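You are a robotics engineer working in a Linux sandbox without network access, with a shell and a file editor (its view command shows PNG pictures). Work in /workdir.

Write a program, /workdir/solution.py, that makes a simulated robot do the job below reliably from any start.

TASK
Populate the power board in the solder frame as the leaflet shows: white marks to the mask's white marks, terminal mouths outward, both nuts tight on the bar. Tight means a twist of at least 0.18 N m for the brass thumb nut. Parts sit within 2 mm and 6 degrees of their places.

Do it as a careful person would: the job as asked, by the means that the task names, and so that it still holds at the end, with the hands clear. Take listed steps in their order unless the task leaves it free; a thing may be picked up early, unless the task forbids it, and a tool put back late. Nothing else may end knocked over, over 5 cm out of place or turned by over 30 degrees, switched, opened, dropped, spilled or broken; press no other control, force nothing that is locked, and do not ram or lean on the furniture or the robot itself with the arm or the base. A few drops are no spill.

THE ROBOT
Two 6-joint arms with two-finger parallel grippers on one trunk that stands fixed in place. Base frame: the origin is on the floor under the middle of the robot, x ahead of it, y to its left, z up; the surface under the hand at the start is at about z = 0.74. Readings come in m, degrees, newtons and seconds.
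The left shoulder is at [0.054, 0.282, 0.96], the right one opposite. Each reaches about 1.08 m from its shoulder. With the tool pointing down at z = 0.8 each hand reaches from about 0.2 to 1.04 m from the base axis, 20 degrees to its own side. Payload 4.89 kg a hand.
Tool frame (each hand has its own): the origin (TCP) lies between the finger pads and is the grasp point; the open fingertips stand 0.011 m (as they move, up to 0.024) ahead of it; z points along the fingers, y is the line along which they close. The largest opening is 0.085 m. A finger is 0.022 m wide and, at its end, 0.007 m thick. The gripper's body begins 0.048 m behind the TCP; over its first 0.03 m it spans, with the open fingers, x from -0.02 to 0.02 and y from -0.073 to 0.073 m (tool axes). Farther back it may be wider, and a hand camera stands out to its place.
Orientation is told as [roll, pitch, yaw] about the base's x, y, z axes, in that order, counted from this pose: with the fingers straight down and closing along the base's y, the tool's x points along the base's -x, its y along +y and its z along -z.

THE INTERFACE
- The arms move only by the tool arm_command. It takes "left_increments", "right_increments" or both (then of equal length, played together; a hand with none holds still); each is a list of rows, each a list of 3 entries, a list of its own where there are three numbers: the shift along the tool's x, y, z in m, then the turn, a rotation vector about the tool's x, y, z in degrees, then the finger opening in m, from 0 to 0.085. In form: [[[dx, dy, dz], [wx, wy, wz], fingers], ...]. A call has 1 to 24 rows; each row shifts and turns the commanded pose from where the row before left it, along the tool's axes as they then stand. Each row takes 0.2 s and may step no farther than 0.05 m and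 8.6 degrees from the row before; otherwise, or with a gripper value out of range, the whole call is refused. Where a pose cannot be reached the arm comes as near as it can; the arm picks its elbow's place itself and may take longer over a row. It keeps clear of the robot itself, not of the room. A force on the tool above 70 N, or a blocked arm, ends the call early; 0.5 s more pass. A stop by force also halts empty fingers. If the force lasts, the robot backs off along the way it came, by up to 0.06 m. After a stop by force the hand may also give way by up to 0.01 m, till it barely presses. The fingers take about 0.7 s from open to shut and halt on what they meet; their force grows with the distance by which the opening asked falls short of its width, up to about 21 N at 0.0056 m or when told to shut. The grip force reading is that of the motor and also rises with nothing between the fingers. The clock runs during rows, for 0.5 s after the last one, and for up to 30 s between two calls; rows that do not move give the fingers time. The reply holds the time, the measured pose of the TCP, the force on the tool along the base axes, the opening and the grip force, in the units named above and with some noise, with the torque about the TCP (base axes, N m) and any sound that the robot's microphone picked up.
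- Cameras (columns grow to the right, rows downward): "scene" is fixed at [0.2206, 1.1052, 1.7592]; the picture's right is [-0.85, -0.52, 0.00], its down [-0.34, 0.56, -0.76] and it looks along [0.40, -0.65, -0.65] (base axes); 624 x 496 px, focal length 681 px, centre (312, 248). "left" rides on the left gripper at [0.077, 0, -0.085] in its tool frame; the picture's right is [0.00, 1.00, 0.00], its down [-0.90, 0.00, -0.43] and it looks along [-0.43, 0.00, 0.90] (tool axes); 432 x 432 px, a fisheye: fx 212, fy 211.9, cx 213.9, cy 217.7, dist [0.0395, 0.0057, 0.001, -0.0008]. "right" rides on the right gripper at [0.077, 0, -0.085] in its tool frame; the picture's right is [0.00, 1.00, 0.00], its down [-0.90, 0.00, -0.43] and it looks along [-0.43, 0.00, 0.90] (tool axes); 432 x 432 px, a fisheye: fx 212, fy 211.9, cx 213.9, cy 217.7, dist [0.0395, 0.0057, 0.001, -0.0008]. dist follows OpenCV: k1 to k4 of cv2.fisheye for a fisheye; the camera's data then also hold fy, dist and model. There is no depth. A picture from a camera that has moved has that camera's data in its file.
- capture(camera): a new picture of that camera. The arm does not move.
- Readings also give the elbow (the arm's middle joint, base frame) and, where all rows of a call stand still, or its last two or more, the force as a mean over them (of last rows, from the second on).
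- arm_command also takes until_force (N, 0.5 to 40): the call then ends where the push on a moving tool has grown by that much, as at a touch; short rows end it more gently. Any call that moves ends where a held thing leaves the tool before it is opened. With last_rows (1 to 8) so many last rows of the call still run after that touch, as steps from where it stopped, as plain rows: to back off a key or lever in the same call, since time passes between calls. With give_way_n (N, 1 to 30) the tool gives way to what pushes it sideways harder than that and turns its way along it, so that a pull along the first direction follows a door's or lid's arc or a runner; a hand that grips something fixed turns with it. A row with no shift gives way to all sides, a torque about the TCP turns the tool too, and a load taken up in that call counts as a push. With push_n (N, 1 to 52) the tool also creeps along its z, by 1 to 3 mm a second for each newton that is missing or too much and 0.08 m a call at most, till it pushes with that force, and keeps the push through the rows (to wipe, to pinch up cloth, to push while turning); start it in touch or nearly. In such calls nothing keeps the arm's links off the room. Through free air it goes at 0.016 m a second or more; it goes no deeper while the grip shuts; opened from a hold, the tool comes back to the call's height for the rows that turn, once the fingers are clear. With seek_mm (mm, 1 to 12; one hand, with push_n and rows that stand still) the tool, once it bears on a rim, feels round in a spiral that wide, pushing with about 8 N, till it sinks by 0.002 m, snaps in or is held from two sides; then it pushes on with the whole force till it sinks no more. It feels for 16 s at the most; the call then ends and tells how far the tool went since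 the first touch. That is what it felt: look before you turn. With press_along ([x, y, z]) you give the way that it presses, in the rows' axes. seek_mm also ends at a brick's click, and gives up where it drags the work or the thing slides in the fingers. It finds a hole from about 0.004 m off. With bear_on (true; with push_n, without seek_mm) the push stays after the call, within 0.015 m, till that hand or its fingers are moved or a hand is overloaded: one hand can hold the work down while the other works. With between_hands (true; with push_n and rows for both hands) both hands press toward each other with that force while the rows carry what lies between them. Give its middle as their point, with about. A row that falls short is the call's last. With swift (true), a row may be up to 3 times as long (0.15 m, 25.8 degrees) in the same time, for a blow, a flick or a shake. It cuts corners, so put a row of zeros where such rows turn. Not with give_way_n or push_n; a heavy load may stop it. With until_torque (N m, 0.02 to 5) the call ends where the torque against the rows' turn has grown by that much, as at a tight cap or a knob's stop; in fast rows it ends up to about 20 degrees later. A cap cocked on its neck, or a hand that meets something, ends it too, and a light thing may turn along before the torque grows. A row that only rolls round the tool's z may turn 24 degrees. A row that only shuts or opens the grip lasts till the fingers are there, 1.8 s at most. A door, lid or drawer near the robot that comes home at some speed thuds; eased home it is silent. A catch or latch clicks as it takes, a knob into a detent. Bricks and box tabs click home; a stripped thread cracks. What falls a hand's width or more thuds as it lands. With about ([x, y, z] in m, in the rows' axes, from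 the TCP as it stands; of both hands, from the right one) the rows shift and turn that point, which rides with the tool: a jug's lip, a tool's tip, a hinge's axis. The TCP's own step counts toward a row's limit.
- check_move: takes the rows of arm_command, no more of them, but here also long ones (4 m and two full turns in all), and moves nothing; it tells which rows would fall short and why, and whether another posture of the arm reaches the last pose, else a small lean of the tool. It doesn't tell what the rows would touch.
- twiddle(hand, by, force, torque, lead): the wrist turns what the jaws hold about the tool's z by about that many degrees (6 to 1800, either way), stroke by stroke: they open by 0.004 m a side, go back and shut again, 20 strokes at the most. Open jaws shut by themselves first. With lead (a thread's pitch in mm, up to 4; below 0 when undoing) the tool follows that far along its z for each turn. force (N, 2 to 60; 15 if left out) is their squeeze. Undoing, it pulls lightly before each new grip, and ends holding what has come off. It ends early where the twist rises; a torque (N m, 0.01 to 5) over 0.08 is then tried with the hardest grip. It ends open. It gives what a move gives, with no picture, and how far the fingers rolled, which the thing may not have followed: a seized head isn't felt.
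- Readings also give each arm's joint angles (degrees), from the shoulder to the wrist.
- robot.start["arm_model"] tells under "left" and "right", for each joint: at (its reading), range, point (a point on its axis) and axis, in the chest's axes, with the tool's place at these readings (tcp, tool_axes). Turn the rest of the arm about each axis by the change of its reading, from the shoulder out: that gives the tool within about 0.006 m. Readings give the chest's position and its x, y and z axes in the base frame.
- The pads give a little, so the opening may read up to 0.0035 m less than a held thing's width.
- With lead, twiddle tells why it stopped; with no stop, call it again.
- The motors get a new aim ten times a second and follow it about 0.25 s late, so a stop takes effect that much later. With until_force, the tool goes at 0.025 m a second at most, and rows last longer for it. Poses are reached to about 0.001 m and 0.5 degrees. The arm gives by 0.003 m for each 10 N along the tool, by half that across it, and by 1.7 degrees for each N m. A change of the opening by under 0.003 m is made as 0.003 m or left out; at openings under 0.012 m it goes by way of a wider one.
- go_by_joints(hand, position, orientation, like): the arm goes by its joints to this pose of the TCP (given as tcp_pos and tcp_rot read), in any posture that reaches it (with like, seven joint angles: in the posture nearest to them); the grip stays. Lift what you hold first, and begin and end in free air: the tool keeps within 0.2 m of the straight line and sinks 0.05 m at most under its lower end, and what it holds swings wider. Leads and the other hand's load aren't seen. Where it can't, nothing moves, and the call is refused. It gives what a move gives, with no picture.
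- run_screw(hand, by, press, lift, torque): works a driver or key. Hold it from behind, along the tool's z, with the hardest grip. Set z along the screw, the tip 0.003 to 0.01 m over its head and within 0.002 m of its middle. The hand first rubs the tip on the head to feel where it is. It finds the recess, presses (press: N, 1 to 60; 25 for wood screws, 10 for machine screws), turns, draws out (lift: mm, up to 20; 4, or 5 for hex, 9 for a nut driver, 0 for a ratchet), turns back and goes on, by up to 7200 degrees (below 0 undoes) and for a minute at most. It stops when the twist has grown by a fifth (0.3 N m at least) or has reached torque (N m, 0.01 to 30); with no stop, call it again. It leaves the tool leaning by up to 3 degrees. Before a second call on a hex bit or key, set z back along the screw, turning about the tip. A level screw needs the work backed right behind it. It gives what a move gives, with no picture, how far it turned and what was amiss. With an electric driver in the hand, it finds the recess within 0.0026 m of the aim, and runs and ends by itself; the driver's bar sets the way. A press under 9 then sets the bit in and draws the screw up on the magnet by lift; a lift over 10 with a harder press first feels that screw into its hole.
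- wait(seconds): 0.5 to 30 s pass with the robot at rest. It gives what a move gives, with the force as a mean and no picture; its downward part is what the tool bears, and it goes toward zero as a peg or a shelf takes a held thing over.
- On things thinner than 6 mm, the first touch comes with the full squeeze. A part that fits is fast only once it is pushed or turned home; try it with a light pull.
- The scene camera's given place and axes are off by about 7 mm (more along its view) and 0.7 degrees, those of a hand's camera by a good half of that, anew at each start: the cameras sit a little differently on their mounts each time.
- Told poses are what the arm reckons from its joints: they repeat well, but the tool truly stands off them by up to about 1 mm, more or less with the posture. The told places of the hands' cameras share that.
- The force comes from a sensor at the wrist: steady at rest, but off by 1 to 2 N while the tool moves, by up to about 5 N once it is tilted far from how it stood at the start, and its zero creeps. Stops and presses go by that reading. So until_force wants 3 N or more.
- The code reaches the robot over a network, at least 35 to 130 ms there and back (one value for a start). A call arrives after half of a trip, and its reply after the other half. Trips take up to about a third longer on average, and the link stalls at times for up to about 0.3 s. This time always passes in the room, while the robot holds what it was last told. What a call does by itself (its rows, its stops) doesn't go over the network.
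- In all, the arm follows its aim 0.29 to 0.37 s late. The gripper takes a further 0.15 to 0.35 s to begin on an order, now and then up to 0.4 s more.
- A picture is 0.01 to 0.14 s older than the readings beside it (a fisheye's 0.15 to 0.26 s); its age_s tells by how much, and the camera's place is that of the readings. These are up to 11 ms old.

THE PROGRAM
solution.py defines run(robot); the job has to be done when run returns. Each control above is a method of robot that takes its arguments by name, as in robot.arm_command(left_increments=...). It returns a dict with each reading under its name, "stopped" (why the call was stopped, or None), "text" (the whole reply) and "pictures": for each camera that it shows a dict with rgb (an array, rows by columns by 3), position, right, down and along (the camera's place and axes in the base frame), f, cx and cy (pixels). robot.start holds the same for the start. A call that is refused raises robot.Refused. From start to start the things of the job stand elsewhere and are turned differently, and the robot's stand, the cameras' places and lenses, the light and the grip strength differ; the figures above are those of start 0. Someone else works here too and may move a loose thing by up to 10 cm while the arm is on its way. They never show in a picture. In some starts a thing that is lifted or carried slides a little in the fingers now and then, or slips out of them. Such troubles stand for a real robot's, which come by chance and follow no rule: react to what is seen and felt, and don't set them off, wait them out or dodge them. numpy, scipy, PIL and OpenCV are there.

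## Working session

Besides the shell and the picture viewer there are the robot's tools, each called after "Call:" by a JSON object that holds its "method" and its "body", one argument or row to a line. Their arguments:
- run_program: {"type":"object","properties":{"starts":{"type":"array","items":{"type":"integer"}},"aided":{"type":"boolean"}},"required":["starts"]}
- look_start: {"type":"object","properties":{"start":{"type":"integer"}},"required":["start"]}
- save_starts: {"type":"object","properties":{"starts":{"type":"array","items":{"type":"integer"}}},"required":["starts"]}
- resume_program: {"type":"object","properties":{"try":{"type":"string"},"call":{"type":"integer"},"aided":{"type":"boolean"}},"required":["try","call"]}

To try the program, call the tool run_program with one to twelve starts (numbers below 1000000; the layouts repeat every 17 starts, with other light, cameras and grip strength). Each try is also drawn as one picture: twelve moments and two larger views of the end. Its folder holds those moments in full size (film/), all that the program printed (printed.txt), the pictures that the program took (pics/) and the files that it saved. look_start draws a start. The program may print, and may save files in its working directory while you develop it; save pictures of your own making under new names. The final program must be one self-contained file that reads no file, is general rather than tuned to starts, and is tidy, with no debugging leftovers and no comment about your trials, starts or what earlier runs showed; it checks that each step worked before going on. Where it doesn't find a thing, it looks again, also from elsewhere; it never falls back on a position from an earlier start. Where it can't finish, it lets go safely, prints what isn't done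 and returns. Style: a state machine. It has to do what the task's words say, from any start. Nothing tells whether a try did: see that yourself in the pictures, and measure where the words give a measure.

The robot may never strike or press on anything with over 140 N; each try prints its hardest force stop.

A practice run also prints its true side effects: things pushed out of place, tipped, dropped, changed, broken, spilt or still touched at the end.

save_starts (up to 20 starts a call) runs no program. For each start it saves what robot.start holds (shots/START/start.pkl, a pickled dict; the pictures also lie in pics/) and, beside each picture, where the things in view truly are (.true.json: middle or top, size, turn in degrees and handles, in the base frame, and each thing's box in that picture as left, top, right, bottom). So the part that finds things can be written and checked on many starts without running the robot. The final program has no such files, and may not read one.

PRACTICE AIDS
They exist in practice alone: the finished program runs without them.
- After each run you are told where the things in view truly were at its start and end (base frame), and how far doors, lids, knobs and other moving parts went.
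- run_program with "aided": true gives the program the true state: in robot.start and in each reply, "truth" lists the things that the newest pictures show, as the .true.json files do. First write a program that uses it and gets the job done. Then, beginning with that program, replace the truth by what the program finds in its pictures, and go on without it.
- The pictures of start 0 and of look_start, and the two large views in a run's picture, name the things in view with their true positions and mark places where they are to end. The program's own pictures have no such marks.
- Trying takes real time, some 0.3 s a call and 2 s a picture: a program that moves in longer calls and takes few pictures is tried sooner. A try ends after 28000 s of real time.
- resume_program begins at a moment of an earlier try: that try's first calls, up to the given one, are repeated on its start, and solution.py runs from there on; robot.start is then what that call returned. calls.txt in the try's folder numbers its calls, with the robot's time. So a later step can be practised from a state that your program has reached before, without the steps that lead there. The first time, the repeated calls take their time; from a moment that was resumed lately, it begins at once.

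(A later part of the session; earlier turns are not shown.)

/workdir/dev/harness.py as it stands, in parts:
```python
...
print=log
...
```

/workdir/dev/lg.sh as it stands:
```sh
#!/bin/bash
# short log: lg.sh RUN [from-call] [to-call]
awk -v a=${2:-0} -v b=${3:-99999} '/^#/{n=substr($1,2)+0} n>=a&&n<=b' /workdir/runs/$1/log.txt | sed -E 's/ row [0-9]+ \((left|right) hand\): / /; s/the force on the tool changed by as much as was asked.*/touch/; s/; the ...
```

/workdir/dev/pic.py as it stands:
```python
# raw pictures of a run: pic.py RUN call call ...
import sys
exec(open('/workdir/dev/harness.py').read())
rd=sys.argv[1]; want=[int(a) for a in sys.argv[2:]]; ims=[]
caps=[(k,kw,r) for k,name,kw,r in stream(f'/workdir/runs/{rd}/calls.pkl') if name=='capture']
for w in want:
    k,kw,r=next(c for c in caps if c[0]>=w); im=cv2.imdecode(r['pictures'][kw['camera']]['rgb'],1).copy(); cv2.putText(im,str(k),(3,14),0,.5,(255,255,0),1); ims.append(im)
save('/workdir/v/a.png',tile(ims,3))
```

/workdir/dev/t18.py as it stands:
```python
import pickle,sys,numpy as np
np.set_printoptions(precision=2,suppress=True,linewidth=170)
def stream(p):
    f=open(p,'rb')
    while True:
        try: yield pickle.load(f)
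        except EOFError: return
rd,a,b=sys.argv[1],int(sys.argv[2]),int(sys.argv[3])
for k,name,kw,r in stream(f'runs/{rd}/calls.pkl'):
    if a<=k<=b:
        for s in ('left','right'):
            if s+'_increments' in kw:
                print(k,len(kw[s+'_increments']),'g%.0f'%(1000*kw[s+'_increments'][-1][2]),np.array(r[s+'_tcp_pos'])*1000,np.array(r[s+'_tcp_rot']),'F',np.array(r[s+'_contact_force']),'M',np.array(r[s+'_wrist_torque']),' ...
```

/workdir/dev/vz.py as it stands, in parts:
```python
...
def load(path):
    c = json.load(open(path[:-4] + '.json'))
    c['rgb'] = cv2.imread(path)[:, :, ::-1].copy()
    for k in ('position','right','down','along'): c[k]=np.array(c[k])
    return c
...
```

View /workdir/v/a.png

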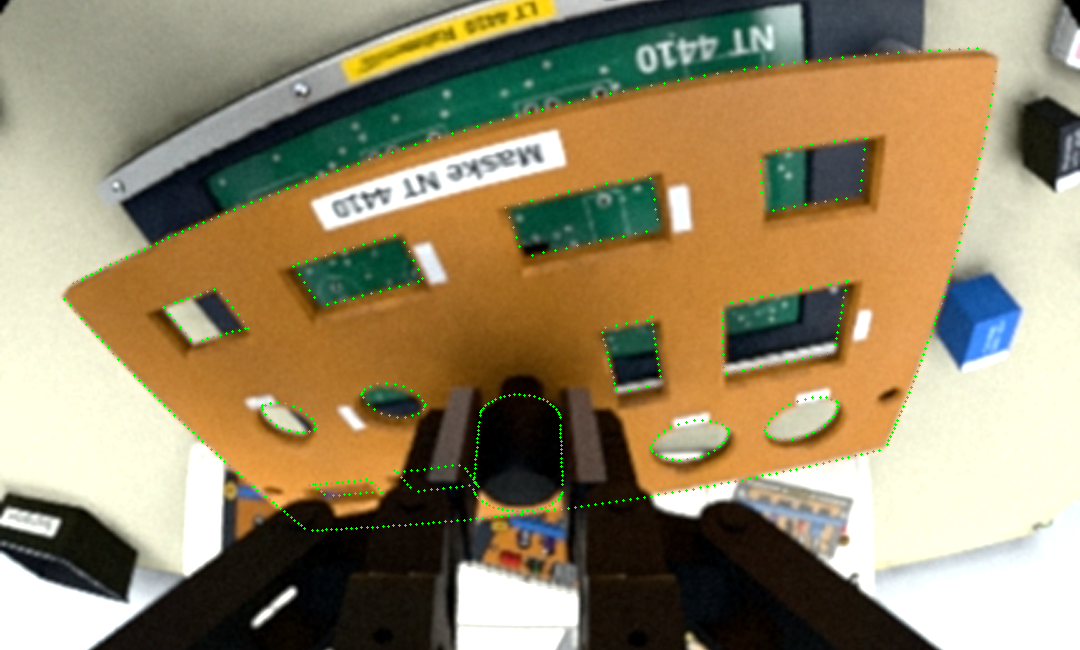

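```bash
cd /workdir; cat > dev/txt.py <<'E'
import pickle,sys
def stream(p):
    f=open(p,'rb')
    while True:
        try: yield pickle.load(f)
        except EOFError: return
for k,name,kw,r in stream(f'runs/{sys.argv[1]}/calls.pkl'):
    if str(k) in sys.argv[2:]: print(k,name,{a:b for a,b in kw.items() if 'incr' not in a},'|',r['stopped'],'|',[l for l in r['text'].split('\n') if not l.startswith(('left','right','clock','chest'))][:6])
E
python3 dev/txt.py 023_start9 92 101| cut -c1-900; grep -h "seat " runs/02[13]*/log.txt | awk '{print $2,$4,$5,$6,$7}' | tr -d '[]' | python3 -c "
import sys,numpy as np,re
A=[]
for l in sys.stdin:
    v=[float(x) for x in re.findall(r'-?\d+\.\d*',l)][:3]
    if 'False' in l: print(l.strip())
    A.append(v)
A=np.array(A); print(len(A),A.mean(0),A.std(0),np.percentile(np.hypot(A[:,0],A[:,1]),[50,90,99]))"; grep -h -A3 "PUT_IN mask" runs/02[013]*/log.txt | grep -E "short|seat" | head -30 | tr '\n' ' '; grep -h -A5 "PUT_IN mask" runs/02[013]*/log.txt | grep -E "seat"
```

```text
92 arm_command {'until_force': 4.0} | stopped in row 8 (right hand): the force on the tool changed by as much as was asked; the commanded pose now lies on the row's line, as far along as the tool got | ["stopped in row 8 (right hand): the force on the tool changed by as much as was asked; the commanded pose now lies on the row's line, as far along as the tool got"]
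101 arm_command {} | None | []
False -0.2 -0.5 23.9 F
False  1.6 -0.4 29.7
156 [ 0.22435897 -0.02820513  0.33525641] [0.66529074 0.69768802 3.20121781] [0.50990195 1.39640564 3.52735567]
    feel short 11.6     feel short 2.7     feel short 2.9     feel short 9.5     feel short 0.6     seat True off [-0.1  0.3 -0.9] F [ 2.5 -0.1 -1.2] tilt 20     feel short 9.6     feel short 12.4     feel short 9.7     feel short 11.5     feel short 1.2     feel short 1.4     seat True off [ 0.1 -0.1 -0.1] F [-0.3 -0.3  1.8] tilt 19     feel short 9.1     feel short 4.1     feel short 9.0     feel short 1.9     seat True off [0.4 0.3 0.4] F [-0.5  0.2  0.8] tilt 10     feel short 14.6     feel short 31.2 Setback in state put_in: the arm fell short Setback in state put_in: the arm fell short Setback in state put_in: the arm fell short Setback in state put_in: the arm fell short Setback in state put_in: the arm fell short Setback in state put_in: the arm fell short Setback in state put_in: the arm fell short     seat True off [-0.2 -0.3  0.3] F [ 0.3 -1.2  5.1] tilt 20
    seat True off [0.6 0.4 1.2] F [ 1.4 -0.3 -1.6] tilt 20
    seat True off [-0.1  0.3  1.4] F [ 0.6 -1.1 -0.1] tilt 21
    seat True off [-0.1  0.8  1.8] F [0.  5.1 0.1] tilt 30
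    seat True off [-0.1  0.3 -0.9] F [ 2.5 -0.1 -1.2] tilt 20
    seat True off [-0.2 -0.3  1. ] F [ 0.5 -1.4  4.5] tilt 20
    seat True off [-0.2  0.  -0.3] F [-0.5 -0.2 -1. ] tilt 20
    seat True off [ 0.1 -0.1 -0.1] F [-0.3 -0.3  1.8] tilt 19
    seat True off [ 0.4 -0.1  1.7] F [ 3.4 -0.1  3.4] tilt 19
    seat True off [0.4 0.3 0.4] F [-0.5  0.2  0.8] tilt 10
    seat False off [ 1.6 -0.4 29.7] F [ 0.5  0.9 -3.4] tilt 20
```

```bash
cd /workdir; dev/lg.sh 023_start7 51 219 | grep -v -E "identify|feel short -|confirm True"; dev/lg.sh 023_start7 356 372
```

```text
#51 t89 LOOK board
 fit_large board 3 0.78 [0.5 -0.7 1.5] yaw 0.20
 plan left tilt 10 w [34.] merit [1.48] spot None
#57 t131 PICK board
 feel short 0.0
 shut True gap 34.0 width 34.0 F [0.3 -0.1 -0.1]
 fit_grip left 1 share 0.81 move [-0.1 0.1 -0.2] [-0.1 -0. 0.] gap 34.0
#64 t154 PUT_IN board
 fit_grip left 1 share 0.79 move [0.8 -0.5 -0.4] [-0.5 -0.5 -0.2] gap 34.0
 feel short 6.4
 feel short 2.9 8.0
 seat True off [-0.7 -0.3 1.4] F [-4.8 -2. 4.] tilt 9
#71 t170 CHECK board
 fit_large frame 1 0.89 [-0.5 -0.2 0.1] yaw -0.01
 sits 1 2.1mm 0.5deg [0.2 0.4 0.2] [2.1 0.4 -0.4] s9.00
 fit_large frame 3 0.78 [-0.1 -0. 0.5] yaw 0.02
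 sits 3 None [0. 0. 0.] [0. 0. 0.] s9.00
#78 t183 LOOK board
 fit_large board 3 0.55 [0.7 1.6 1.1] yaw -1.16
 plan left tilt 10 w [34.] merit [1.48] spot None
#84 t194 PICK board
 feel short 0.4
 shut True gap 34.3 width 34.0 F [-0.8 -0.3 0.4]
 fit_grip left 1 share 0.79 move [-0.1 -1.8 1.8] [0.4 -1.4 -1.4] gap 34.3
#91 t214 PUT_IN board
 fit_grip left 1 share 0.79 move [0.1 0. -0.] [0. -0. 0.] gap 34.0
 feel short 4.2
 feel short 2.2 8.0
 seat True off [0.3 0.2 0.8] F [0. -2.6 2.] tilt 9
#98 t225 CHECK board
 fit_large frame 1 0.88 [0.4 0.3 0.1] yaw -0.02
 sits 1 2.0mm 0.5deg [-0. 0.5 -0.1] [1.9 0.4 -0.7] s9.00
 fit_large frame 3 0.82 [-0.3 -0.2 0.2] yaw 0.04
 sits 3 None [0. 0. 0.] [0. 0. 0.] s9.00
#105 t238 LOOK board
 fit_large board 3 0.38 [0. 0. 0.] yaw 0.00
 plan left tilt 9 w [34.] merit [1.48] spot None
#111 t248 PICK board
 confirm False [0. 0. 0.]
#113 t256 LOOK board
 fit_large board 3 0.42 [0. 0. 0.] yaw 0.00
 plan left tilt 10 w [34.] merit [1.48] spot None
#119 t269 PICK board
 feel short 0.3
 shut True gap 34.0 width 34.0 F [-0.1 -1. 0.7]
 fit_grip left 1 share 0.80 move [0.6 -0.1 0.2] [-0.3 0.5 -0.3] gap 34.0
#126 t288 PUT_IN board
 fit_grip left 1 share 0.81 move [-0.2 0. 0.1] [0. -0. 0.] gap 34.0
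 feel short 2.1
 seat True off [0.1 -0.4 0.6] F [-1.3 -0.2 0.5] tilt 11
#132 t298 CHECK board
 fit_large frame 1 0.88 [0. 0.1 0.1] yaw -0.05
 sits 1 1.8mm 0.7deg [0.5 0.4 -0.4] [1.8 -0. -0.2] s9.00
#133 t298 LOOK mask
 fit_large mask 3 0.68 [0. 0.3 -0.3] yaw 0.05
 plan right tilt 10 w [20.] merit [1.5] spot None
#140 t315 PICK mask
 shut True gap 19.6 width 20.0 F [-0.3 0.4 -0.2]
 fit_grip right 1 share 0.75 move [0.1 -0. -0.1] [0. -0. -0.1] gap 19.6
#147 t331 PUT_IN mask
 fit_grip right 1 share 0.59 move [-0.1 -0. 0.] [0. -0.4 0.1] gap 19.6
 feel short 1.9
 seat True off [0.4 0.3 0.4] F [-0.5 0.2 0.8] tilt 10
#153 t343 CHECK mask
 fit_large frame 1 0.92 [0.4 0. -0.3] yaw -0.50
 sits 1 0.3mm 0.2deg [-0.1 -0.1 0.1] [0.2 0. 1.] s9.00
#154 t343 LOOK choke
 plan right tilt 10 w [26.] merit [1.36] spot None
#162 t360 PICK choke
 shut True gap 26.0 width 26.0 F [-0.1 0.4 -0.5]
 fit_grip right 1 share 0.52 move [0.7 -0.2 -0.6] [0.3 2.5 -0.4] gap 26.0
#169 t379 INSPECT choke
 fit_grip right 2 share 0.68 move [0.6 0.1 -0.8] [-0.2 2.7 -0.1] off [-0.3 -0. -1.6] gap 26.0
#177 t396 HAND_OVER choke
 fit_grip right 2 share 0.57 move [0.4 0.3 -0.4] [-0. -1.8 0.2] gap 26.0
 feel short 0.3 3.5
 shut True gap 9.6 width 10.0 F [-2. 2. 1.5]
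 fit_grip left 2 share 0.71 move [-1.3 0.5 2.] [-0.6 0.7 -0.2] off [1.3 1. -0.6] gap 9.6
#191 t421 PUT_IN choke
 fit_grip left 1 share 0.78 move [-1.2 0.1 3.1] [-0.3 -4.1 -0.4] gap 9.6
#193 t424 INSPECT choke
 fit_grip left 2 share 0.62 move [2. 0.3 -4.3] [-0.5 3.2 -0.2] off [1.1 1.5 -0.3] gap 9.6
#201 t444 PUT_IN choke
 fit_grip left 1 share 0.86 move [-1.5 -0.3 3.4] [0.3 -2.8 -0.4] gap 9.6
#203 t448 INSPECT choke
 fit_grip left 2 share 0.60 move [0. -0. -0.] [0. 0.1 -0.] off [0.1 1.1 2.7] gap 9.6
#211 t468 PUT_IN choke
 fit_grip left 1 share 0.74 move [-0.1 -0. -0.] [0. -0. -0.] gap 9.6
 fit_large mask 1 0.66 [-0.8 -0.5 1.9] yaw 0.47
 feel short 5.7
 feel short 5.6 8.0
 #217 left {'push_n': 8, 'seek_mm': 3} F[0.3, -0.5, 1.1] it sank and bears again, or is held from two sides
 seat True off [1.2 -2. -3.1] F [0.3 -0.5 1.1] tilt 27
#219 t490 CHECK choke
 fit_large mask 1 0.54 [-0.3 0.3 0.9] yaw -0.23
 sits 1 0.5mm 1.3deg [-0.8 0.8 0.5] [0.5 0. -1.] s9.00
 TRUE upright copper choke [0.7 0.4 -3.1] yaw-goal 178.7 tilt 0
#356 t766 LOOK film
 identify red [648. 218.] film@[650. 215. 750.] z[0.08 0.18 0.98] x[0.94 0.32 -0.13] m1.06 s1.1
 identify black [638. 176.] relay@[633. 175. 756.] z[-0. -0. 1.] x[0.89 0.46 0.] m1.60 s1.1
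#364 t783 LOOK film
 identify red [648. 218.] film@[648. 218. 751.] z[-0. -0. 1.] x[0.99 -0.13 0.] m1.02 s0.5
#372 t802 LOOK film
 identify red [650. 218.] film@[650. 213. 751.] z[-0. 0. 1.] x[0.94 0.33 0.] m1.07 s1.7
```

```bash
cd /workdir; python3 dev/pic.py 023_start7 357 360 362 430 509 513; head -12 runs/023_start7/log.txt | cut -c1-200 | grep -v identify; grep -m1 -A8 mounts runs/023_start7/log.txt | cut -c1-150; python3 - <<'E'
import json,glob
for f in glob.glob('/workdir/shots/7/pics/*.true.json'):
    for t in json.load(open(f))['things']:
        if 'foam' in t['name'] or 'tray' in t['name']: print(t)
E
```

```text
#0 t0 CALIBRATE board
    fit_large foam 4 0.53 [-1.5 -1.5  0.7] yaw 0.57
    fit_large foam 3 0.71 [-2.4  1.9  1.1] yaw 0.92
    fit_large bar 4 0.87 [ 0.9  2.5 -0.4] yaw -0.75
    fit_large mask 4 0.44 [0. 0. 0.] yaw 0.00
    fit_large mask 4 0.75 [0.6 0.7 0.9] yaw 1.53
    fit_large board 4 0.56 [-0.   1.3 -0.7] yaw -0.67
    fit_large board 4 0.46 [0. 0. 0.] yaw 0.00
    mounts (array([-1.7, -0.9,  3.6, -0.2,  0.7, -0.2]), array([ 0.025, -0.166], dtype=float32)) (array([ 6.3, -1.7,  6.2, -0. ,  0.2, -0.3]), array([
      frame@[872.  60. 740.] z[0. 0. 1.] x[ 0.08 -1.    0.  ] m1.00 s0.0 
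      foam@[720. 340. 741.] z[ 0. -0.  1.] x[-0.01  1.    0.  ] m1.00 s0.0 
      foam@[ 723. -229.  741.] z[0. 0. 1.] x[ 0.04  1.   -0.  ] m1.00 s0.0 
      bar@[738.  84. 744.] z[-0.  0.  1.] x[ 0.12  0.99 -0.  ] m1.00 s0.0 
      mask@[ 930. -362.  741.] z[ 0. -0.  1.] x[-0.96 -0.28  0.  ] m1.00 s0.0 
      board@[925. 434. 739.] z[-0.01  0.    1.  ] x[-0.62  0.78 -0.01] m1.00 s0.0
#51 t89 CHOOSE board
#51 t89 LOOK board
```

View /workdir/v/a.png

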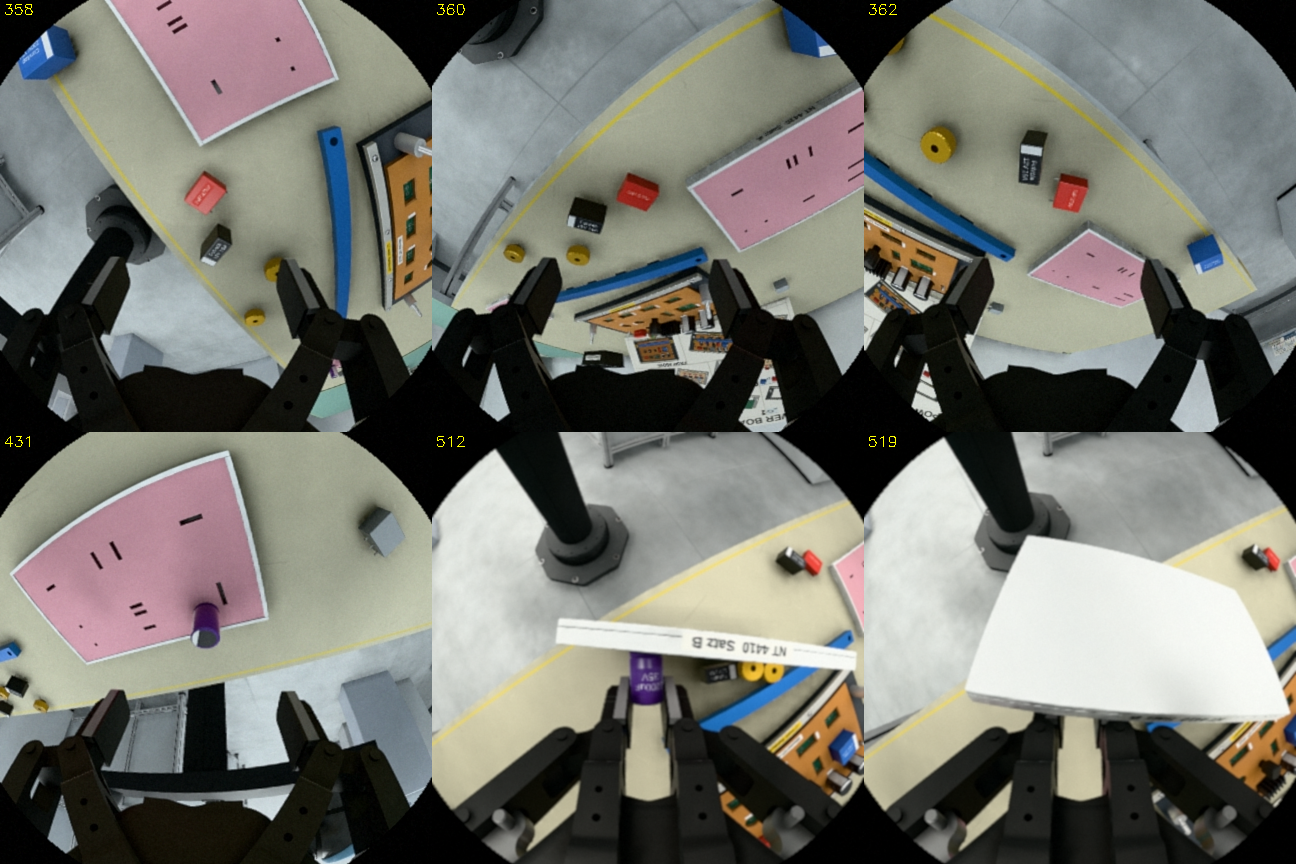

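```bash
cd /workdir; dev/lg.sh 023_start7 428 466 | grep -v identify; python3 dev/t18.py 023_start7 441 450; dev/lg.sh 023_start11 393 424;  python3 dev/t18.py 023_start11 404 421; python3 dev/pic.py 023_start11 394 396 398 403 408 411
```

```text
#428 t926 LOOK purple
 plan left tilt 30 w [18.] merit [1.22] spot None
#447 t976 PICK purple
 confirm True [0.8 -0.3 -0.1]
 feel short -0.2
 shut True gap 18.0 width 18.0 F [-0.6 -0.1 1.5]
 fit_grip left 1 share 0.88 move [-0. -0. -0.] [0. -0. -0.] gap 18.0
#455 t990 HAND_OVER purple
 fit_grip left 2 share 0.61 move [-0.2 -0.1 -0.1] [-1.3 -2. -2.7] off [0.3 -0.1 0.2] gap 18.0
 feel short 25.4 3.5
#465 t1012 INSPECT purple
 fit_grip left 2 share 0.52 move [-1.9 -0.2 -4.2] [0.2 24.9 -0.1] off [1.1 -0.1 0.4] gap 18.0
441 7 g85 [ 680.1 -272.1  834.1] [ -0.1 -20.1 159.8] F [-1.4 -0.3  0.1] M [ 0.06 -0.18 -0.03] 85.2 
443 3 g85 [ 680.1 -272.1  834.1] [ -0.1 -19.6 160.3] F [-1.2 -0.3 -0.4] M [ 0.09 -0.14 -0.03] 85.2 
445 7 g85 [ 702.3 -288.2  829.5] [  0.1 -44.2 140. ] F [-3.3 -1.1 -0.6] M [ 0.17 -0.23 -0.27] 85.2 
447 21 g85 [ 549.5 -479.7  999.5] [-0.2 -0.2  0. ] F [ 0.3  0.1 -0.5] M [0.01 0.08 0.  ] 85.2 
448 24 g30 [ 657.1 -277.6  822. ] [  0.3 -29.2  12.7] F [-0.9  0.1  0.5] M [-0.09 -0.12 -0.02] 30.4 
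449 3 g30 [ 660.  -278.   825.7] [  0.  -29.6  12.8] F [-1.1 -0.2  0.8] M [-0.07 -0.11  0.  ] 30.4 
#393 t842 LOOK transformer
 identify blue [770. 532.] transformer@[772. 537. 763.] z[0.1 0.99 0.04] x[-0.03 -0.04 1.] m1.33 s0.2
 plan left tilt 15 w [28.] merit [1.39] spot None
#409 t871 PICK transformer
 confirm True [0.6 2.3 0.2]
 feel short 0.5
 shut True gap 28.1 width 28.0 F [0. 0.3 0.6]
 fit_grip left 1 share 0.70 move [3. -0.2 1.1] [-0.1 3.4 -0.3] gap 28.1
#417 t889 HAND_OVER transformer
 #420 right {} F[1.3, 1.6, -0.5] ['heard: thud']
 fit_grip left 2 share 0.44 move [0. 0. 0.] [0. 0. 0.] off [0.2 0.1 0.2] gap 28.1
#424 t907 INSPECT transformer
 fit_grip left 2 share 0.68 move [3.4 0.2 1.6] [0.4 -8.6 0.2] off [0.2 -0.2 0.8] gap 28.1
404 8 g85 [771.8 532.3 831.7] [  0. -20. -80.] F [-0.9  0.1  0.5] M [ 0.03 -0.1   0.07] 85.3 
406 8 g85 [775.4 560.2 826.6] [   0.2  -43.9 -100. ] F [-1.2 -0.1  1.3] M [ 0.16 -0.17  0.16] 85.3 
408 8 g85 [771.7 532.7 831.3] [ -0.3 -20.2 -80. ] F [-1.1  0.   0.6] M [ 0.01 -0.12  0.07] 85.3 
410 24 g40 [774.8 566.5 815.4] [-1.  14.5 82.4] F [-1.  -0.2  0.5] M [ 0.06 -0.13  0.08] 40.4 
411 2 g40 [774.8 566.6 815.5] [-1.  14.5 82.3] F [-1.1  0.1  0.6] M [ 0.02 -0.16  0.07] 40.4 
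413 1 g40 [775.4 565.7 804. ] [-0.5 14.2 81.9] F [-0.9 -0.1  0.5] M [ 0.06 -0.12  0.07] 40.4 
414 11 g40 [774.2 559.2 777.4] [-0.8 13.8 81.4] F [-0.3 -0.2  0.7] M [ 0.06 -0.06  0.05] 40.4 
415 2 g0 [773.9 559.  776.7] [-0.8 14.2 81.4] F [0.  0.3 0.6] M [-0.1  -0.21  0.51] 28.1 
416 7 g0 [774.2 559.2 841.5] [-1.3 13.8 81.5] F [-2.   0.4 -1. ] M [ 0.18  0.26 -0.46] 28.1 
418 18 g0 [694.7  12.3 847.1] [-20.1  29.6  14.1] F [-0.9  0.7 -1. ] M [ 0.28 -0.31 -0.24] 28.1 
420 21 g41 [591.1 -82.8 889.9] [-65.    5.2 142.4] F [ 1.3  1.6 -0.5] M [-0.07 -0.02 -0.05] 40.8 
421 4 g41 [626.8 -41.9 866.1] [-65.    5.1 142.4] F [ 1.4  2.  -0.2] M [-0.13 -0.01 -0.08] 40.8 
```

View /workdir/v/a.png

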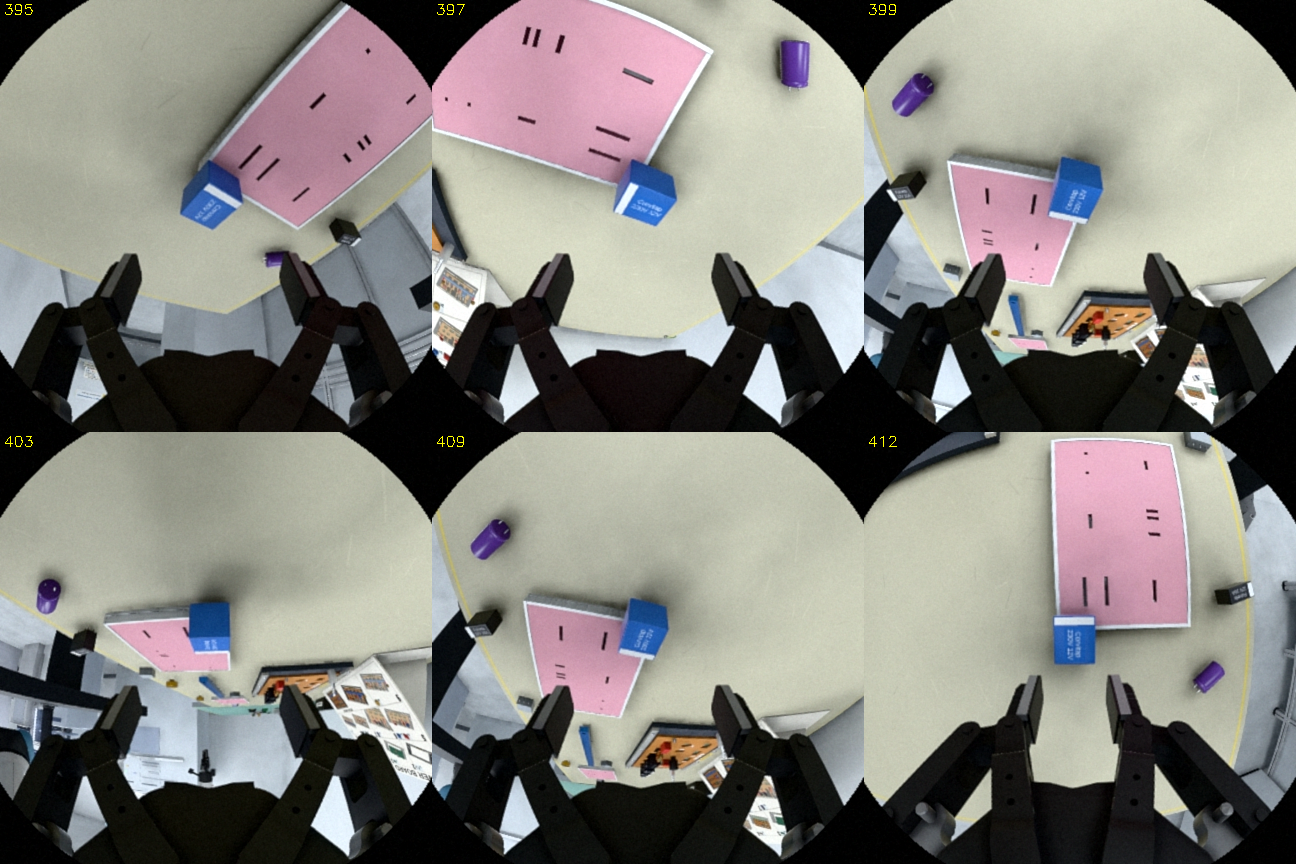

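```bash
cd /workdir; python3 - <<'E'
import json,glob
for s in range(17):
    T={}
    for f in glob.glob(f'/workdir/shots/{s}/pics/*.true.json'):
        for t in json.load(open(f))['things']: T[tuple(t['centre'])]=t
    for t in T.values():
        if max(t['size'])<0.06 and (t['foot_top_z'][0]>0.7415 or 8<t['tilt']<82 and 'choke' not in t['name'] or t['tilt']<8 and 'capacitor' in t['name'] and 'film' not in t['name']): print(s,t['name'],t['centre'],t['yaw'],t['tilt'],t['foot_top_z'])
E
dev/lg.sh 023_start4 540 580; python3 dev/t18.py 023_start4 556 578
```

```text
0 large black capacitor [0.854, -0.14, 0.755] 88.0 81 [0.737, 0.772]
4 black relay [0.797, -0.224, 0.76] 158.0 1 [0.747, 0.774]
7 purple capacitor [0.684, -0.273, 0.763] -120.0 0 [0.747, 0.78]
10 blue transformer [0.695, 0.421, 0.758] 10.0 19 [0.738, 0.778]
10 large black capacitor [0.837, -0.315, 0.755] -95.0 80 [0.737, 0.772]
11 blue transformer [0.771, 0.534, 0.763] 83.0 0 [0.747, 0.779]
14 large black capacitor [0.721, 0.283, 0.757] 20.0 68 [0.736, 0.779]
16 upright copper choke [0.688, -0.196, 0.765] -69.0 1 [0.747, 0.783]
#540 t1119 LOOK purple
 identify purple [1034. -6.] purple@[1029. -8. 749.] z[-0.11 -0.99 -0.] x[0.99 -0.11 -0.] m1.51 s0.1
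 plan left tilt 45 w [31.5] merit [1.23] spot [750. -10. 749.2]
#558 t1161 PICK purple
 confirm True [0.3 -0.4 -0.1]
 feel short -0.1
 shut True gap 32.4 width 31.5 F [-0.5 -0.3 -0.2]
 fit_grip left 1 share 0.64 move [-0.5 0.1 -0.4] [-0.7 0.2 0.7] gap 32.4
#565 t1174 PUT_ASIDE purple
 fit_grip left 1 share 0.80 move [1.3 -0. -2.] [-0.7 -0.6 0.4] gap 32.4
 feel short 7.8 3.0
 feel short 7.4 5.0
Setback in state put_aside: the spot is not free
#571 t1186 RECOVER purple
#572 t1188 SET_DOWN purple
#572 t1188 PUT_ASIDE purple
 fit_grip left 1 share 0.56 move [-0.2 0. 0.2] [-0.1 -0.1 -0.3] gap 32.4
 feel short 8.2 3.0
 feel short 8.1 5.0
Setback in state put_aside: the spot is not free
#578 t1202 RECOVER purple
#579 t1204 SET_DOWN purple
#579 t1204 PUT_ASIDE purple
 fit_grip left 1 share 0.56 move [0. 0. 0.] [-0. -0. -0.] gap 32.4
 feel short 8.2 3.0
 feel short 8.2 5.0
Setback in state put_aside: the spot is not free
557 6 g85 [997.5  18.9 842.9] [  0.  -32.  -40.1] F [ 0.7 -0.4  0.6] M [0.11 0.14 0.04] 85.3 
559 9 g44 [989.6  -0.8 795.2] [  1.3 -44.7  -8. ] F [-0.8 -0.2  0.2] M [0.05 0.   0.08] 43.2 
561 1 g44 [998.   -1.6 786.5] [  0.8 -45.   -8.2] F [-0.2 -0.6  0.4] M [0.08 0.06 0.11] 43.2 
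562 11 g44 [1017.7   -4.   766.6] [  1.1 -45.1  -8.1] F [-0.5 -0.2  0.1] M [ 0.03 -0.01  0.09] 43.2 
563 2 g0 [1017.7   -4.   766.5] [  1.1 -45.1  -8.1] F [-0.5 -0.3 -0.2] M [ 0.03 -0.03  0.09] 32.4 
564 7 g0 [1018.2   -4.2  837.9] [  1.1 -45.1  -8.1] F [-0.5 -0.5 -0.5] M [ 0.06 -0.06  0.08] 32.4 
566 11 g0 [747.4   1.2 836.6] [  0.1 -45.  -67.2] F [ 1.5 -1.5  1.6] M [0.34 0.25 0.  ] 32.4 
568 1 g0 [749.   -0.6 830.9] [ -1.3 -44.8 -66.2] F [ 1.5 -1.6  1.7] M [0.35 0.26 0.  ] 32.4 
569 19 g0 [748.7  -0.8 770.4] [ -1.2 -44.9 -66.3] F [ 1.6 -1.7  2.2] M [0.32 0.22 0.03] 32.4 S
570 5 g0 [748.7  -0.3 770. ] [ -1.4 -44.7 -66.5] F [ 1.4 -1.3  2.1] M [0.25 0.2  0.03] 32.4 S
571 7 g0 [748.7  -0.5 836.5] [ -1.3 -44.6 -66.6] F [ 1.5 -1.2  0.8] M [ 0.24  0.22 -0.03] 32.4 
572 5 g0 [748.7  -0.9 861.5] [ -1.3 -44.6 -66.6] F [ 1.3 -1.6  0.8] M [0.29 0.21 0.  ] 32.4 
573 10 g0 [713.1  76.6 839.5] [ -1.3  -0.8 -89.3] F [ 0.9 -0.2 -0.5] M [0.03 0.11 0.01] 32.4 
575 1 g0 [713.   76.4 832.2] [ -1.3  -0.8 -89.3] F [ 0.8  0.  -0.4] M [0.   0.1  0.02] 32.4 
576 19 g0 [712.3  76.5 772.9] [ -1.3  -0.8 -89.3] F [0.8 0.2 0.4] M [-0.04  0.1   0.02] 32.4 S
577 6 g0 [712.5  76.3 772.8] [ -1.6  -0.4 -89.3] F [ 0.9 -0.1  1. ] M [-0.04  0.07  0.03] 32.4 S
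578 7 g0 [712.9  76.8 838.8] [ -1.9  -0.8 -89.3] F [ 1.4 -0.1 -0.8] M [ 0.    0.19 -0.02] 32.4 
```

```bash
cd /workdir; for r in 7 8 10 11 4; do grep -B1 "TRUE .*\(large\|purple\)" runs/023_start$r/log.txt | grep -v '^--' | paste - - | sed -E 's/ +/ /g; s/\[ /[/g; s/ capacitor//; s/large black/big/' | awk -v r=$r '{print r,$0}' | cut -c1-150; done; grep -h -B1 "TRUE" runs/023*/log.txt | grep -A1 -E "None|[0-9]{2,}\.[0-9]deg|[2-9]\.[0-9]mm" | grep -v '^--' | paste - - | sed -E 's/ +/ /g; s/\[ /[/g' | grep "sits [3]"
```

```text
7  sits 3 0.3mm 1.9deg [0.7 -1.5 -0.9] [-0.1 -0.2 0.1] s0.28	 TRUE big [0.1 0.5 -2.8] yaw-goal -0.5 tilt 0
7  sits 3 0.3mm 2.6deg [0.8 -1.6 1.9] [0.2 -0.1 -0.2] s0.28	 TRUE big [-0.5 0.6 -2.8] yaw-goal 1.6 tilt 0
8  sits 3 0.5mm 2.9deg [-0.7 -0.6 -2.8] [0.1 -0.4 0.4] s0.37	 TRUE big [0.3 -1.4 -1.5] yaw-goal -1.2 tilt 0
8  sits 3 0.7mm 1.6deg [-0.2 -1.3 -1. ] [0.6 -0.3 0.7] s0.46	 TRUE big [0.2 -0.6 -2.5] yaw-goal -0.4 tilt 0
8  sits 3 None [0. 0. 0.] [0. 0. 0.] s0.82	 TRUE purple [2.9 0.9 0.5] yaw-goal -35.3 tilt 19
8  sits 3 0.3mm 1.0deg [-0. -0.4 -1. ] [-0.2 0.3 0.9] s0.66	 TRUE purple [-0.4 -0.3 -2.8] yaw-goal -0.1 tilt 0
8  sits 3 0.1mm 6.2deg [-0.6 1.7 6. ] [0.1 -0. -0. ] s0.70	 TRUE purple [0.2 0. -2.7] yaw-goal 6.8 tilt 0
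8  sits 3 0.3mm 1.5deg [-1. 0.3 1.1] [-0.1 -0.3 0.1] s0.64	 TRUE purple [-0.8 0.1 -2.7] yaw-goal 0.8 tilt 0
10  sits 3 0.1mm 2.9deg [-0.7 -0.3 2.8] [0. -0.1 0.5] s0.41	 TRUE big [0.9 -0.1 -1.4] yaw-goal 4.1 tilt 0
10  sits 3 0.4mm 3.0deg [1. -0.6 -2.8] [-0.3 0.2 0.4] s0.43	 TRUE big [0. 0.1 -1.6] yaw-goal -2.8 tilt 0
10  sits 3 0.2mm 1.5deg [1.1 0.2 1. ] [-0.1 0.1 1.2] s0.33	 TRUE purple [-0.2 -0. -1.6] yaw-goal 1.2 tilt 0
10  sits 3 0.3mm 2.1deg [-0.1 -0.4 -2.1] [-0. -0.3 -0.2] s0.50	 TRUE purple [-0. -0.6 -2.5] yaw-goal -0.9 tilt 0
11  sits 3 0.5mm 6.9deg [0.7 -0. -6.8] [0.5 0.1 0.7] s0.51	 TRUE big [0.3 0.6 -2.4] yaw-goal -5.0 tilt 0
11  sits 3 0.6mm 1.1deg [0.1 -0.4 -1. ] [0.6 0.1 0.3] s0.49	 TRUE big [1.1 -0.2 -2.3] yaw-goal 2.0 tilt 0
11  sits 3 0.7mm 4.3deg [-0.4 -0. 4.2] [0.7 0.1 0.2] s0.46	 TRUE big [1. -0.1 -2.6] yaw-goal 7.0 tilt 0
11  sits 3 0.6mm 0.8deg [-0.7 -0.4 0.3] [0.6 -0. 0.2] s0.43	 TRUE big [0.9 -0.1 -2.5] yaw-goal 2.0 tilt 0
11  sits 3 0.2mm 3.0deg [-0.4 -0.6 -2.9] [0.1 0.1 0.5] s0.59	 TRUE purple [-0.3 -0. -2.5] yaw-goal -2.0 tilt 0
11  sits 3 0.0mm 2.1deg [1.5 -1.2 0.9] [0. -0. 0.4] s0.54	 TRUE purple [0.3 -0.5 -2.3] yaw-goal 0.9 tilt 0
4  sits 3 0.2mm 6.1deg [-0.7 -1.5 5.9] [-0.2 -0. 0.7] s0.31	 TRUE big [0.6 0.6 -2.9] yaw-goal 6.4 tilt 0
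4  sits 3 0.7mm 1.4deg [-0.3 -1.1 -0.9] [0.4 -0.5 0.7] s0.32	 TRUE big [0.3 0.5 -2.6] yaw-goal 0.4 tilt 0
4  sits 3 0.1mm 3.7deg [-1. -0.8 3.5] [-0. -0.1 0.6] s0.32	 TRUE big [0.4 0.7 -2.4] yaw-goal 5.5 tilt 0
4  sits 3 0.4mm 1.4deg [0.1 -0.2 1.3] [-0.3 0.1 0.4] s0.29	 TRUE big [0.5 0.6 -2.7] yaw-goal 2.5 tilt 0
4  sits 3 None [0. 0. 0.] [0. 0. 0.] s0.69	 TRUE purple [-0.2 -2.5 -1.1] yaw-goal 14.5 tilt 20
4  sits 3 0.7mm 5.3deg [-0.4 1.6 5. ] [-0.2 0.7 0.1] s0.55	 TRUE purple [0.6 -0.1 -2.6] yaw-goal -0.5 tilt 0
4  sits 3 0.4mm 5.1deg [0.2 -0.7 -5. ] [0.4 -0. 1.1] s0.63	 TRUE purple [0.7 -0. -2.9] yaw-goal -5.5 tilt 0
4  sits 3 0.3mm 2.1deg [0. -0.8 -1.9] [0.3 -0.1 1.2] s0.66	 TRUE purple [-0.1 0.1 -2.5] yaw-goal -0.5 tilt 0
 sits 3 None [0. 0. 0.] [0. 0. 0.] s0.66	 TRUE grey terminal block [0.1 -0.1 -3.6] yaw-goal 0.8 tilt 0
 sits 3 None [0. 0. 0.] [0. 0. 0.] s0.69	 TRUE purple capacitor [-0.2 -2.5 -1.1] yaw-goal 14.5 tilt 20
 sits 3 None [0. 0. 0.] [0. 0. 0.] s0.82	 TRUE purple capacitor [2.9 0.9 0.5] yaw-goal -35.3 tilt 19
```

```bash
cd /workdir; for r in 8 10 11; do echo start $r; grep -E "spin [0-9]+ (0.2|None)|spin.*stop|CHECK nut" runs/023_start$r/log.txt | awk '{if($1=="spin") printf "%s/%s%s:%s ", $2,$3,($4=="stop"?"S":""),$(NF-4); else print ""}'; done; python3 dev/t18.py 023_start11 925 960 | cut -c1-130
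```

```text
start 8
31/0.12S:0.01 8/0.2:0.04 31/0.12S:-0.02 8/0.2S:-0.01 8/None:-0.02 
31/0.12S:-0.06 8/0.2:0.03 31/0.12S:0.01 8/0.2:0.02 31/0.12S:0.02 8/0.2:0.04 31/0.12S:-0.36 8/0.2S:-0.23 8/None:0.44 
start 10
31/0.12S:-0.02 8/0.2:0.03 31/0.12S:0.00 8/0.2:0.02 31/0.12S:-0.13 8/0.2S:-0.12 8/None:0.13 
31/0.12S:-0.03 8/0.2:0.04 31/0.12S:-0.03 8/0.2S:-0.18 8/None:0.18 
start 11
10/0.12S:-0.03 8/0.2:0.12 10/0.12S:0.03 8/0.2:0.15 10/0.12S:0.06 8/0.2:0.09 10/0.12S:0.01 8/0.2:0.15 10/0.12S:0.00 8/0.2:0.11 10/0.12S:0.03 8/0.2:0.12 10/0.12S:-0.02 8/0.2:0.13 10/0.12S:0.09 8/0.2:0.10 10/0.12S:0.05 8/0.2:0.11 10/0.12S:0.09 8/0.2:0.10 10/0.12S:0.02 8/0.2S:-0.16 8/None:0.36 
31/0.12S:-0.11 8/0.2S:-0.11 8/None:0.17 
925 2 g34 [923.2  55.1 822.7] [  0.1 -20.1  -0.8] F [-1.2 -0.8 -0.7] M [ 0.12 -0.21  0.04] 34.0 
926 7 g34 [923.3  51.6 822. ] [ -0.2 -19.9  26. ] F [-0.6 -0.7 -0.7] M [ 0.12 -0.13 -0.02] 34.0 
927 2 g0 [923.3  51.7 822.3] [ -0.2 -20.   26.5] F [-1.   0.3 -0.4] M [ 0.07 -0.16 -0.02] 25.6 
928 22 g0 [924.9  60.3 822.3] [ -0.2 -19.8 -43.4] F [-4.3  1.  -0.5] M [ 0.19 -0.13  0.13] 25.6 
929 2 g34 [925.8  59.6 822. ] [ -0.1 -19.8 -43.5] F [-1.4 -0.5 -0.1] M [ 0.09 -0.2   0.09] 34.8 
930 15 g34 [924.2  51.7 822.1] [  0.2 -19.8  26.1] F [-0.8 -0.7 -1.2] M [ 0.12 -0.16  0.01] 34.8 
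931 2 g0 [924.1  52.1 822.2] [  0.3 -19.8  26.1] F [-0.5 -0.2 -1. ] M [ 0.11 -0.1   0.01] 26.0 
932 19 g0 [927.2  61.1 822. ] [  0.2 -20.2 -63.9] F [-0.5  0.1  0.3] M [ 0.14 -0.26  0.15] 26.0 
933 2 g34 [926.3  61.4 822.4] [  0.2 -20.2 -63.9] F [-1.5 -0.8 -0.5] M [ 0.12 -0.22  0.1 ] 34.0 
934 19 g34 [923.7  52.5 823.1] [ -0.3 -20.1  26.1] F [-0.5 -0.1 -0.5] M [ 0.04 -0.1  -0.02] 34.0 
935 2 g0 [923.8  52.3 823. ] [ -0.3 -20.1  26.1] F [-0.2 -0.8 -1.1] M [ 0.03 -0.12 -0.01] 26.0 
936 19 g0 [923.6  52.7 823. ] [ -0.1 -20.   22.3] F [ 0.4 -1.1  0. ] M [ 0.13 -0.16 -0.01] 26.0 S
937 2 g34 [923.6  52.6 823. ] [ -0.1 -20.   22.4] F [-1.1 -0.7 -0.8] M [ 0.12 -0.19  0.  ] 34.0 
938 1 g34 [924.   50.8 821.1] [ -0.1 -20.   26.2] F [-0.8 -0.8 -0.9] M [ 0.13 -0.15  0.02] 34.0 
939 2 g0 [923.8  51.8 821.3] [  0.  -20.   26.1] F [-0.6  1.  -0.4] M [ 0.12 -0.08  0.03] 25.6 
940 22 g0 [925.   60.  821.3] [  0.2 -20.1 -43.6] F [-0.2  0.3  0.3] M [ 0.13 -0.21  0.14] 25.6 
941 2 g34 [925.1  60.  821.3] [  0.2 -20.1 -44.1] F [-1.8 -1.  -0.6] M [ 0.13 -0.27  0.11] 34.8 
942 15 g34 [923.5  52.  821.8] [ -0.1 -19.9  26. ] F [-0.8 -1.2 -1.1] M [ 0.21 -0.16  0.03] 34.8 
943 2 g0 [923.5  51.9 821.9] [  0.  -19.9  25.9] F [-0.9 -1.2 -0.7] M [ 0.21 -0.14  0.03] 25.2 
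944 19 g0 [926.9  61.8 821.5] [  0.1 -19.9 -63.8] F [1.2 1.2 0.4] M [ 0.17 -0.18  0.15] 25.2 
945 2 g34 [926.6  61.3 821.3] [  0.1 -19.9 -63.9] F [-1.5 -1.1  0. ] M [ 0.18 -0.19  0.12] 34.4 
946 19 g34 [923.8  51.6 822.4] [ -0.1 -19.9  26.3] F [-0.5 -0.4 -1.3] M [ 0.1  -0.11  0.  ] 34.4 
947 2 g0 [923.6  51.8 822.4] [  0.  -19.9  26.2] F [-1.6  0.5 -1.1] M [ 0.18 -0.15  0.01] 25.2 
948 19 g0 [927.1  61.5 822.2] [  0.4 -20.  -64. ] F [ 0.5 -0.3  3.9] M [ 0.19 -0.21  0.16] 25.2 
949 2 g34 [926.6  61.6 821.4] [  0.2 -19.5 -64. ] F [-1.2 -0.9  0.2] M [ 0.16 -0.16  0.09] 34.4 
950 19 g34 [923.4  51.5 821.6] [  0.  -20.   25.8] F [-0.5 -0.7 -0.9] M [ 0.13 -0.12  0.01] 34.4 
951 2 g0 [923.3  51.6 821.7] [  0.1 -20.   25.8] F [-1.3  0.1 -0.4] M [ 0.14 -0.13  0.  ] 25.2 
952 19 g0 [926.9  62.  821.4] [ -0.2 -19.8 -63.9] F [ 1.1 -0.2  0.5] M [ 0.17 -0.18  0.13] 25.2 
953 2 g34 [926.6  61.8 821.2] [ -0.1 -19.8 -63.9] F [-1.5 -1.   0.2] M [ 0.17 -0.22  0.11] 34.4 
954 19 g34 [923.9  51.6 821.4] [  0.2 -20.4  26.1] F [-0.5 -0.5 -0.9] M [ 0.09 -0.12  0.01] 34.4 
955 2 g0 [923.7  51.8 821.4] [  0.3 -20.4  26. ] F [-0.8 -0.2 -0.9] M [ 0.09 -0.17 -0.03] 25.2 
956 19 g0 [923.   55.1 821.8] [  0.  -19.9   0.8] F [-0.7 -1.7  0.6] M [ 0.13 -0.21  0.  ] 25.2 S
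957 2 g34 [923.   55.1 821.7] [  0.1 -19.9   0.9] F [-1.3 -0.7 -0.7] M [ 0.12 -0.2   0.03] 34.4 
958 7 g34 [923.8  51.6 820.1] [  0.  -20.   26.2] F [-0.9 -0.5 -0.8] M [ 0.09 -0.16 -0.01] 34.4 
959 2 g0 [923.7  51.8 820.2] [  0.  -20.1  26.2] F [-1.   0.4 -0.6] M [ 0.15 -0.11  0.01] 25.2 
960 22 g0 [924.8  60.1 820.3] [  0.2 -20.  -44. ] F [-1.4  0.4  0. ] M [ 0.23 -0.26  0.13] 25.2 
```

```bash
cd /workdir; dev/lg.sh 023_start8 700 750 | grep -v until_torque; python3 dev/t18.py 023_start8 726 748 | cut -c1-130; grep -h -A1 "sits" runs/023_start{8,10,11}/log.txt | grep -B1 -i "nut"
```

```text
#702 t1422 TAKE_NUT nut
 confirm True [0.4 -0.5 -0.3]
 feel short 0.1
 spin 31 0.12 - gap 25.2 F [-0.7 3.1 1.8] Mz 0.03 z 824.3 tilt 0
 spin 31 0.12 - gap 25.2 F [-1.1 0.6 1.2] Mz 0.03 z 823.4 tilt 0
 spin 31 0.12 stop gap 25.2 F [-0.6 0.1 -1.7] Mz 0.01 z 822.9 tilt 0
#719 t1461 TIGHTEN nut
 spin 8 0.2 - gap 25.2 F [-5.1 -1.1 -2.1] Mz 0.04 z 822.7 tilt 0
 spin 31 0.12 - gap 25.9 F [0.2 3.1 0.8] Mz 0.00 z 822.8 tilt 0
 spin 31 0.12 - gap 25.9 F [-1.1 1.2 0.8] Mz 0.00 z 821.8 tilt 0
 spin 31 0.12 - gap 25.9 F [-4.2 1.1 0.4] Mz 0.00 z 820.1 tilt 0
 spin 31 0.12 stop gap 25.9 F [-0.5 0.3 -1.6] Mz -0.02 z 820.3 tilt 0
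#739 t1509 TIGHTEN nut
 spin 8 0.2 stop gap 25.9 F [-0.3 1.4 -1.7] Mz -0.01 z 820.2 tilt 0
 spin 8 None - gap 25.9 F [-4.3 -1.7 -1.5] Mz -0.02 z 820.0 tilt 0
#748 t1526 CHECK nut
 fit_large mask 1 0.86 [0.3 0.8 -0.] yaw 0.21
 sits 1 0.4mm 0.9deg [0.6 -0.7 -0.] [-0.4 -0.2 -1.7] s9.00
 TRUE grey terminal block [-0.8 -54.1 -39.4] yaw-goal 0.9 tilt 0
#749 t1526 LOOK nut
 identify brass [622. 402.] nut@[622. 401. 750.] z[-0. -0. 1.] x[1. 0. 0.] m1.71 s0.9
726 2 g34 [802.  177.6 821.9] [  -0.1    0.1 -151.3] F [-1.   0.4 -1.8] M [-0.03 -0.16  0.01] 33.8 
727 16 g34 [802.2 177.3 822.4] [  0.   -0.2 148.6] F [-0.4  0.9 -1.7] M [-0.12 -0.07  0.02] 33.8 
728 2 g0 [802.  177.7 822.9] [  0.2  -0.2 148.7] F [-0.1  0.5 -1.7] M [-0.18 -0.01  0.02] 25.9 
729 16 g0 [802.1 178.6 821.8] [  -0.1    0.  -151.3] F [-1.1  1.2  0.8] M [-0.21 -0.12  0.02] 25.9 
730 2 g34 [801.8 178.5 821. ] [  -0.1    0.  -151.3] F [-1.3  1.3 -2.2] M [-0.18 -0.22  0.02] 33.8 
731 16 g34 [801.7 178.4 821.4] [ -0.1   0.  149.1] F [ 0.   1.3 -1.9] M [-0.19 -0.02  0.  ] 33.8 
732 2 g0 [802.1 178.  821. ] [ -0.1   0.  149. ] F [-1.6 -1.3 -1.5] M [-0.18 -0.08  0.03] 25.9 
733 16 g0 [802.2 178.6 820.1] [  -0.1   -0.1 -151.2] F [-4.2  1.1  0.4] M [-0.2  -0.02  0.03] 25.9 
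734 2 g34 [802.2 178.6 820. ] [  -0.1   -0.1 -151.1] F [ 0.1  1.3 -1.8] M [-0.18 -0.01  0.03] 33.8 
735 16 g34 [802.7 178.5 819.8] [  0.2   0.1 149. ] F [-1.1  1.7 -1.9] M [-0.23 -0.18  0.04] 33.8 
736 2 g0 [802.3 177.7 820.3] [  0.2   0.  148.5] F [-2.3 -0.7 -1.6] M [-0.21 -0.1   0.02] 25.9 
737 16 g0 [802.2 177.7 820.3] [  0.2   0.  147.8] F [-0.5  0.3 -1.6] M [-0.12 -0.03  0.  ] 25.9 S
738 2 g34 [802.2 177.7 820.3] [  0.2   0.  147.8] F [-0.3  0.6 -1.6] M [-0.09 -0.06  0.03] 33.8 
739 1 g34 [802.2 177.7 820.2] [  0.2   0.  148.8] F [-0.4  0.6 -1.7] M [-0.09 -0.09  0.02] 33.8 
740 2 g0 [802.2 177.7 820.3] [  0.2   0.  148.8] F [-0.1  0.5 -1.6] M [-0.06 -0.06  0.01] 25.9 
741 22 g0 [802.2 177.6 820.2] [  0.2   0.  141.8] F [-0.3  1.4 -1.7] M [-0.25 -0.02  0.  ] 25.9 S
742 2 g34 [802.2 177.6 820.2] [  0.2   0.  141.8] F [-0.4  1.8 -1.8] M [-0.24 -0.06  0.02] 33.8 
743 2 g34 [802.2 177.7 820.2] [  0.2   0.  149.1] F [-0.3  1.  -1.5] M [-0.15 -0.08  0.03] 33.8 
744 2 g0 [802.2 177.7 820.2] [  0.2   0.  149.1] F [-0.1  1.1 -1. ] M [-0.1  -0.08  0.04] 25.9 
745 22 g0 [801.2 177.4 820. ] [ 0.  -0.1 79. ] F [-4.3 -1.7 -1.5] M [-0.03 -0.09  0.02] 25.9 
746 2 g34 [802.6 177.9 820.7] [ 0.  -0.1 78.9] F [-0.8  0.7 -1.7] M [-0.1  -0.14  0.01] 33.8 
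747 5 g34 [802.6 177.9 820.7] [  0.   -0.1 149.1] F [-0.3  0.8 -1.3] M [-0.1  -0.04  0.02] 33.8 
748 5 g34 [802.6 177.9 846. ] [  0.   -0.1 148.8] F [ 0.1  1.3 -2. ] M [-0.18  0.    0.  ] 33.8 
    sits 3 1.0mm 0.7deg [-0.7  0.  -0.1] [-0.2  0.9  0.1] s9.00
#677 t1357 CHOOSE nut
--
    sits 3 0.4mm 0.1deg [ 0.1  0.1 -0. ] [-0.3  0.4 -0.6] s9.00
#707 t1474 CHOOSE nut
--
    sits 3 1.1mm 0.5deg [-0.1 -0.1  0.4] [ 0.1  1.1 -1.2] s9.00
#853 t1782 CHOOSE nut
```

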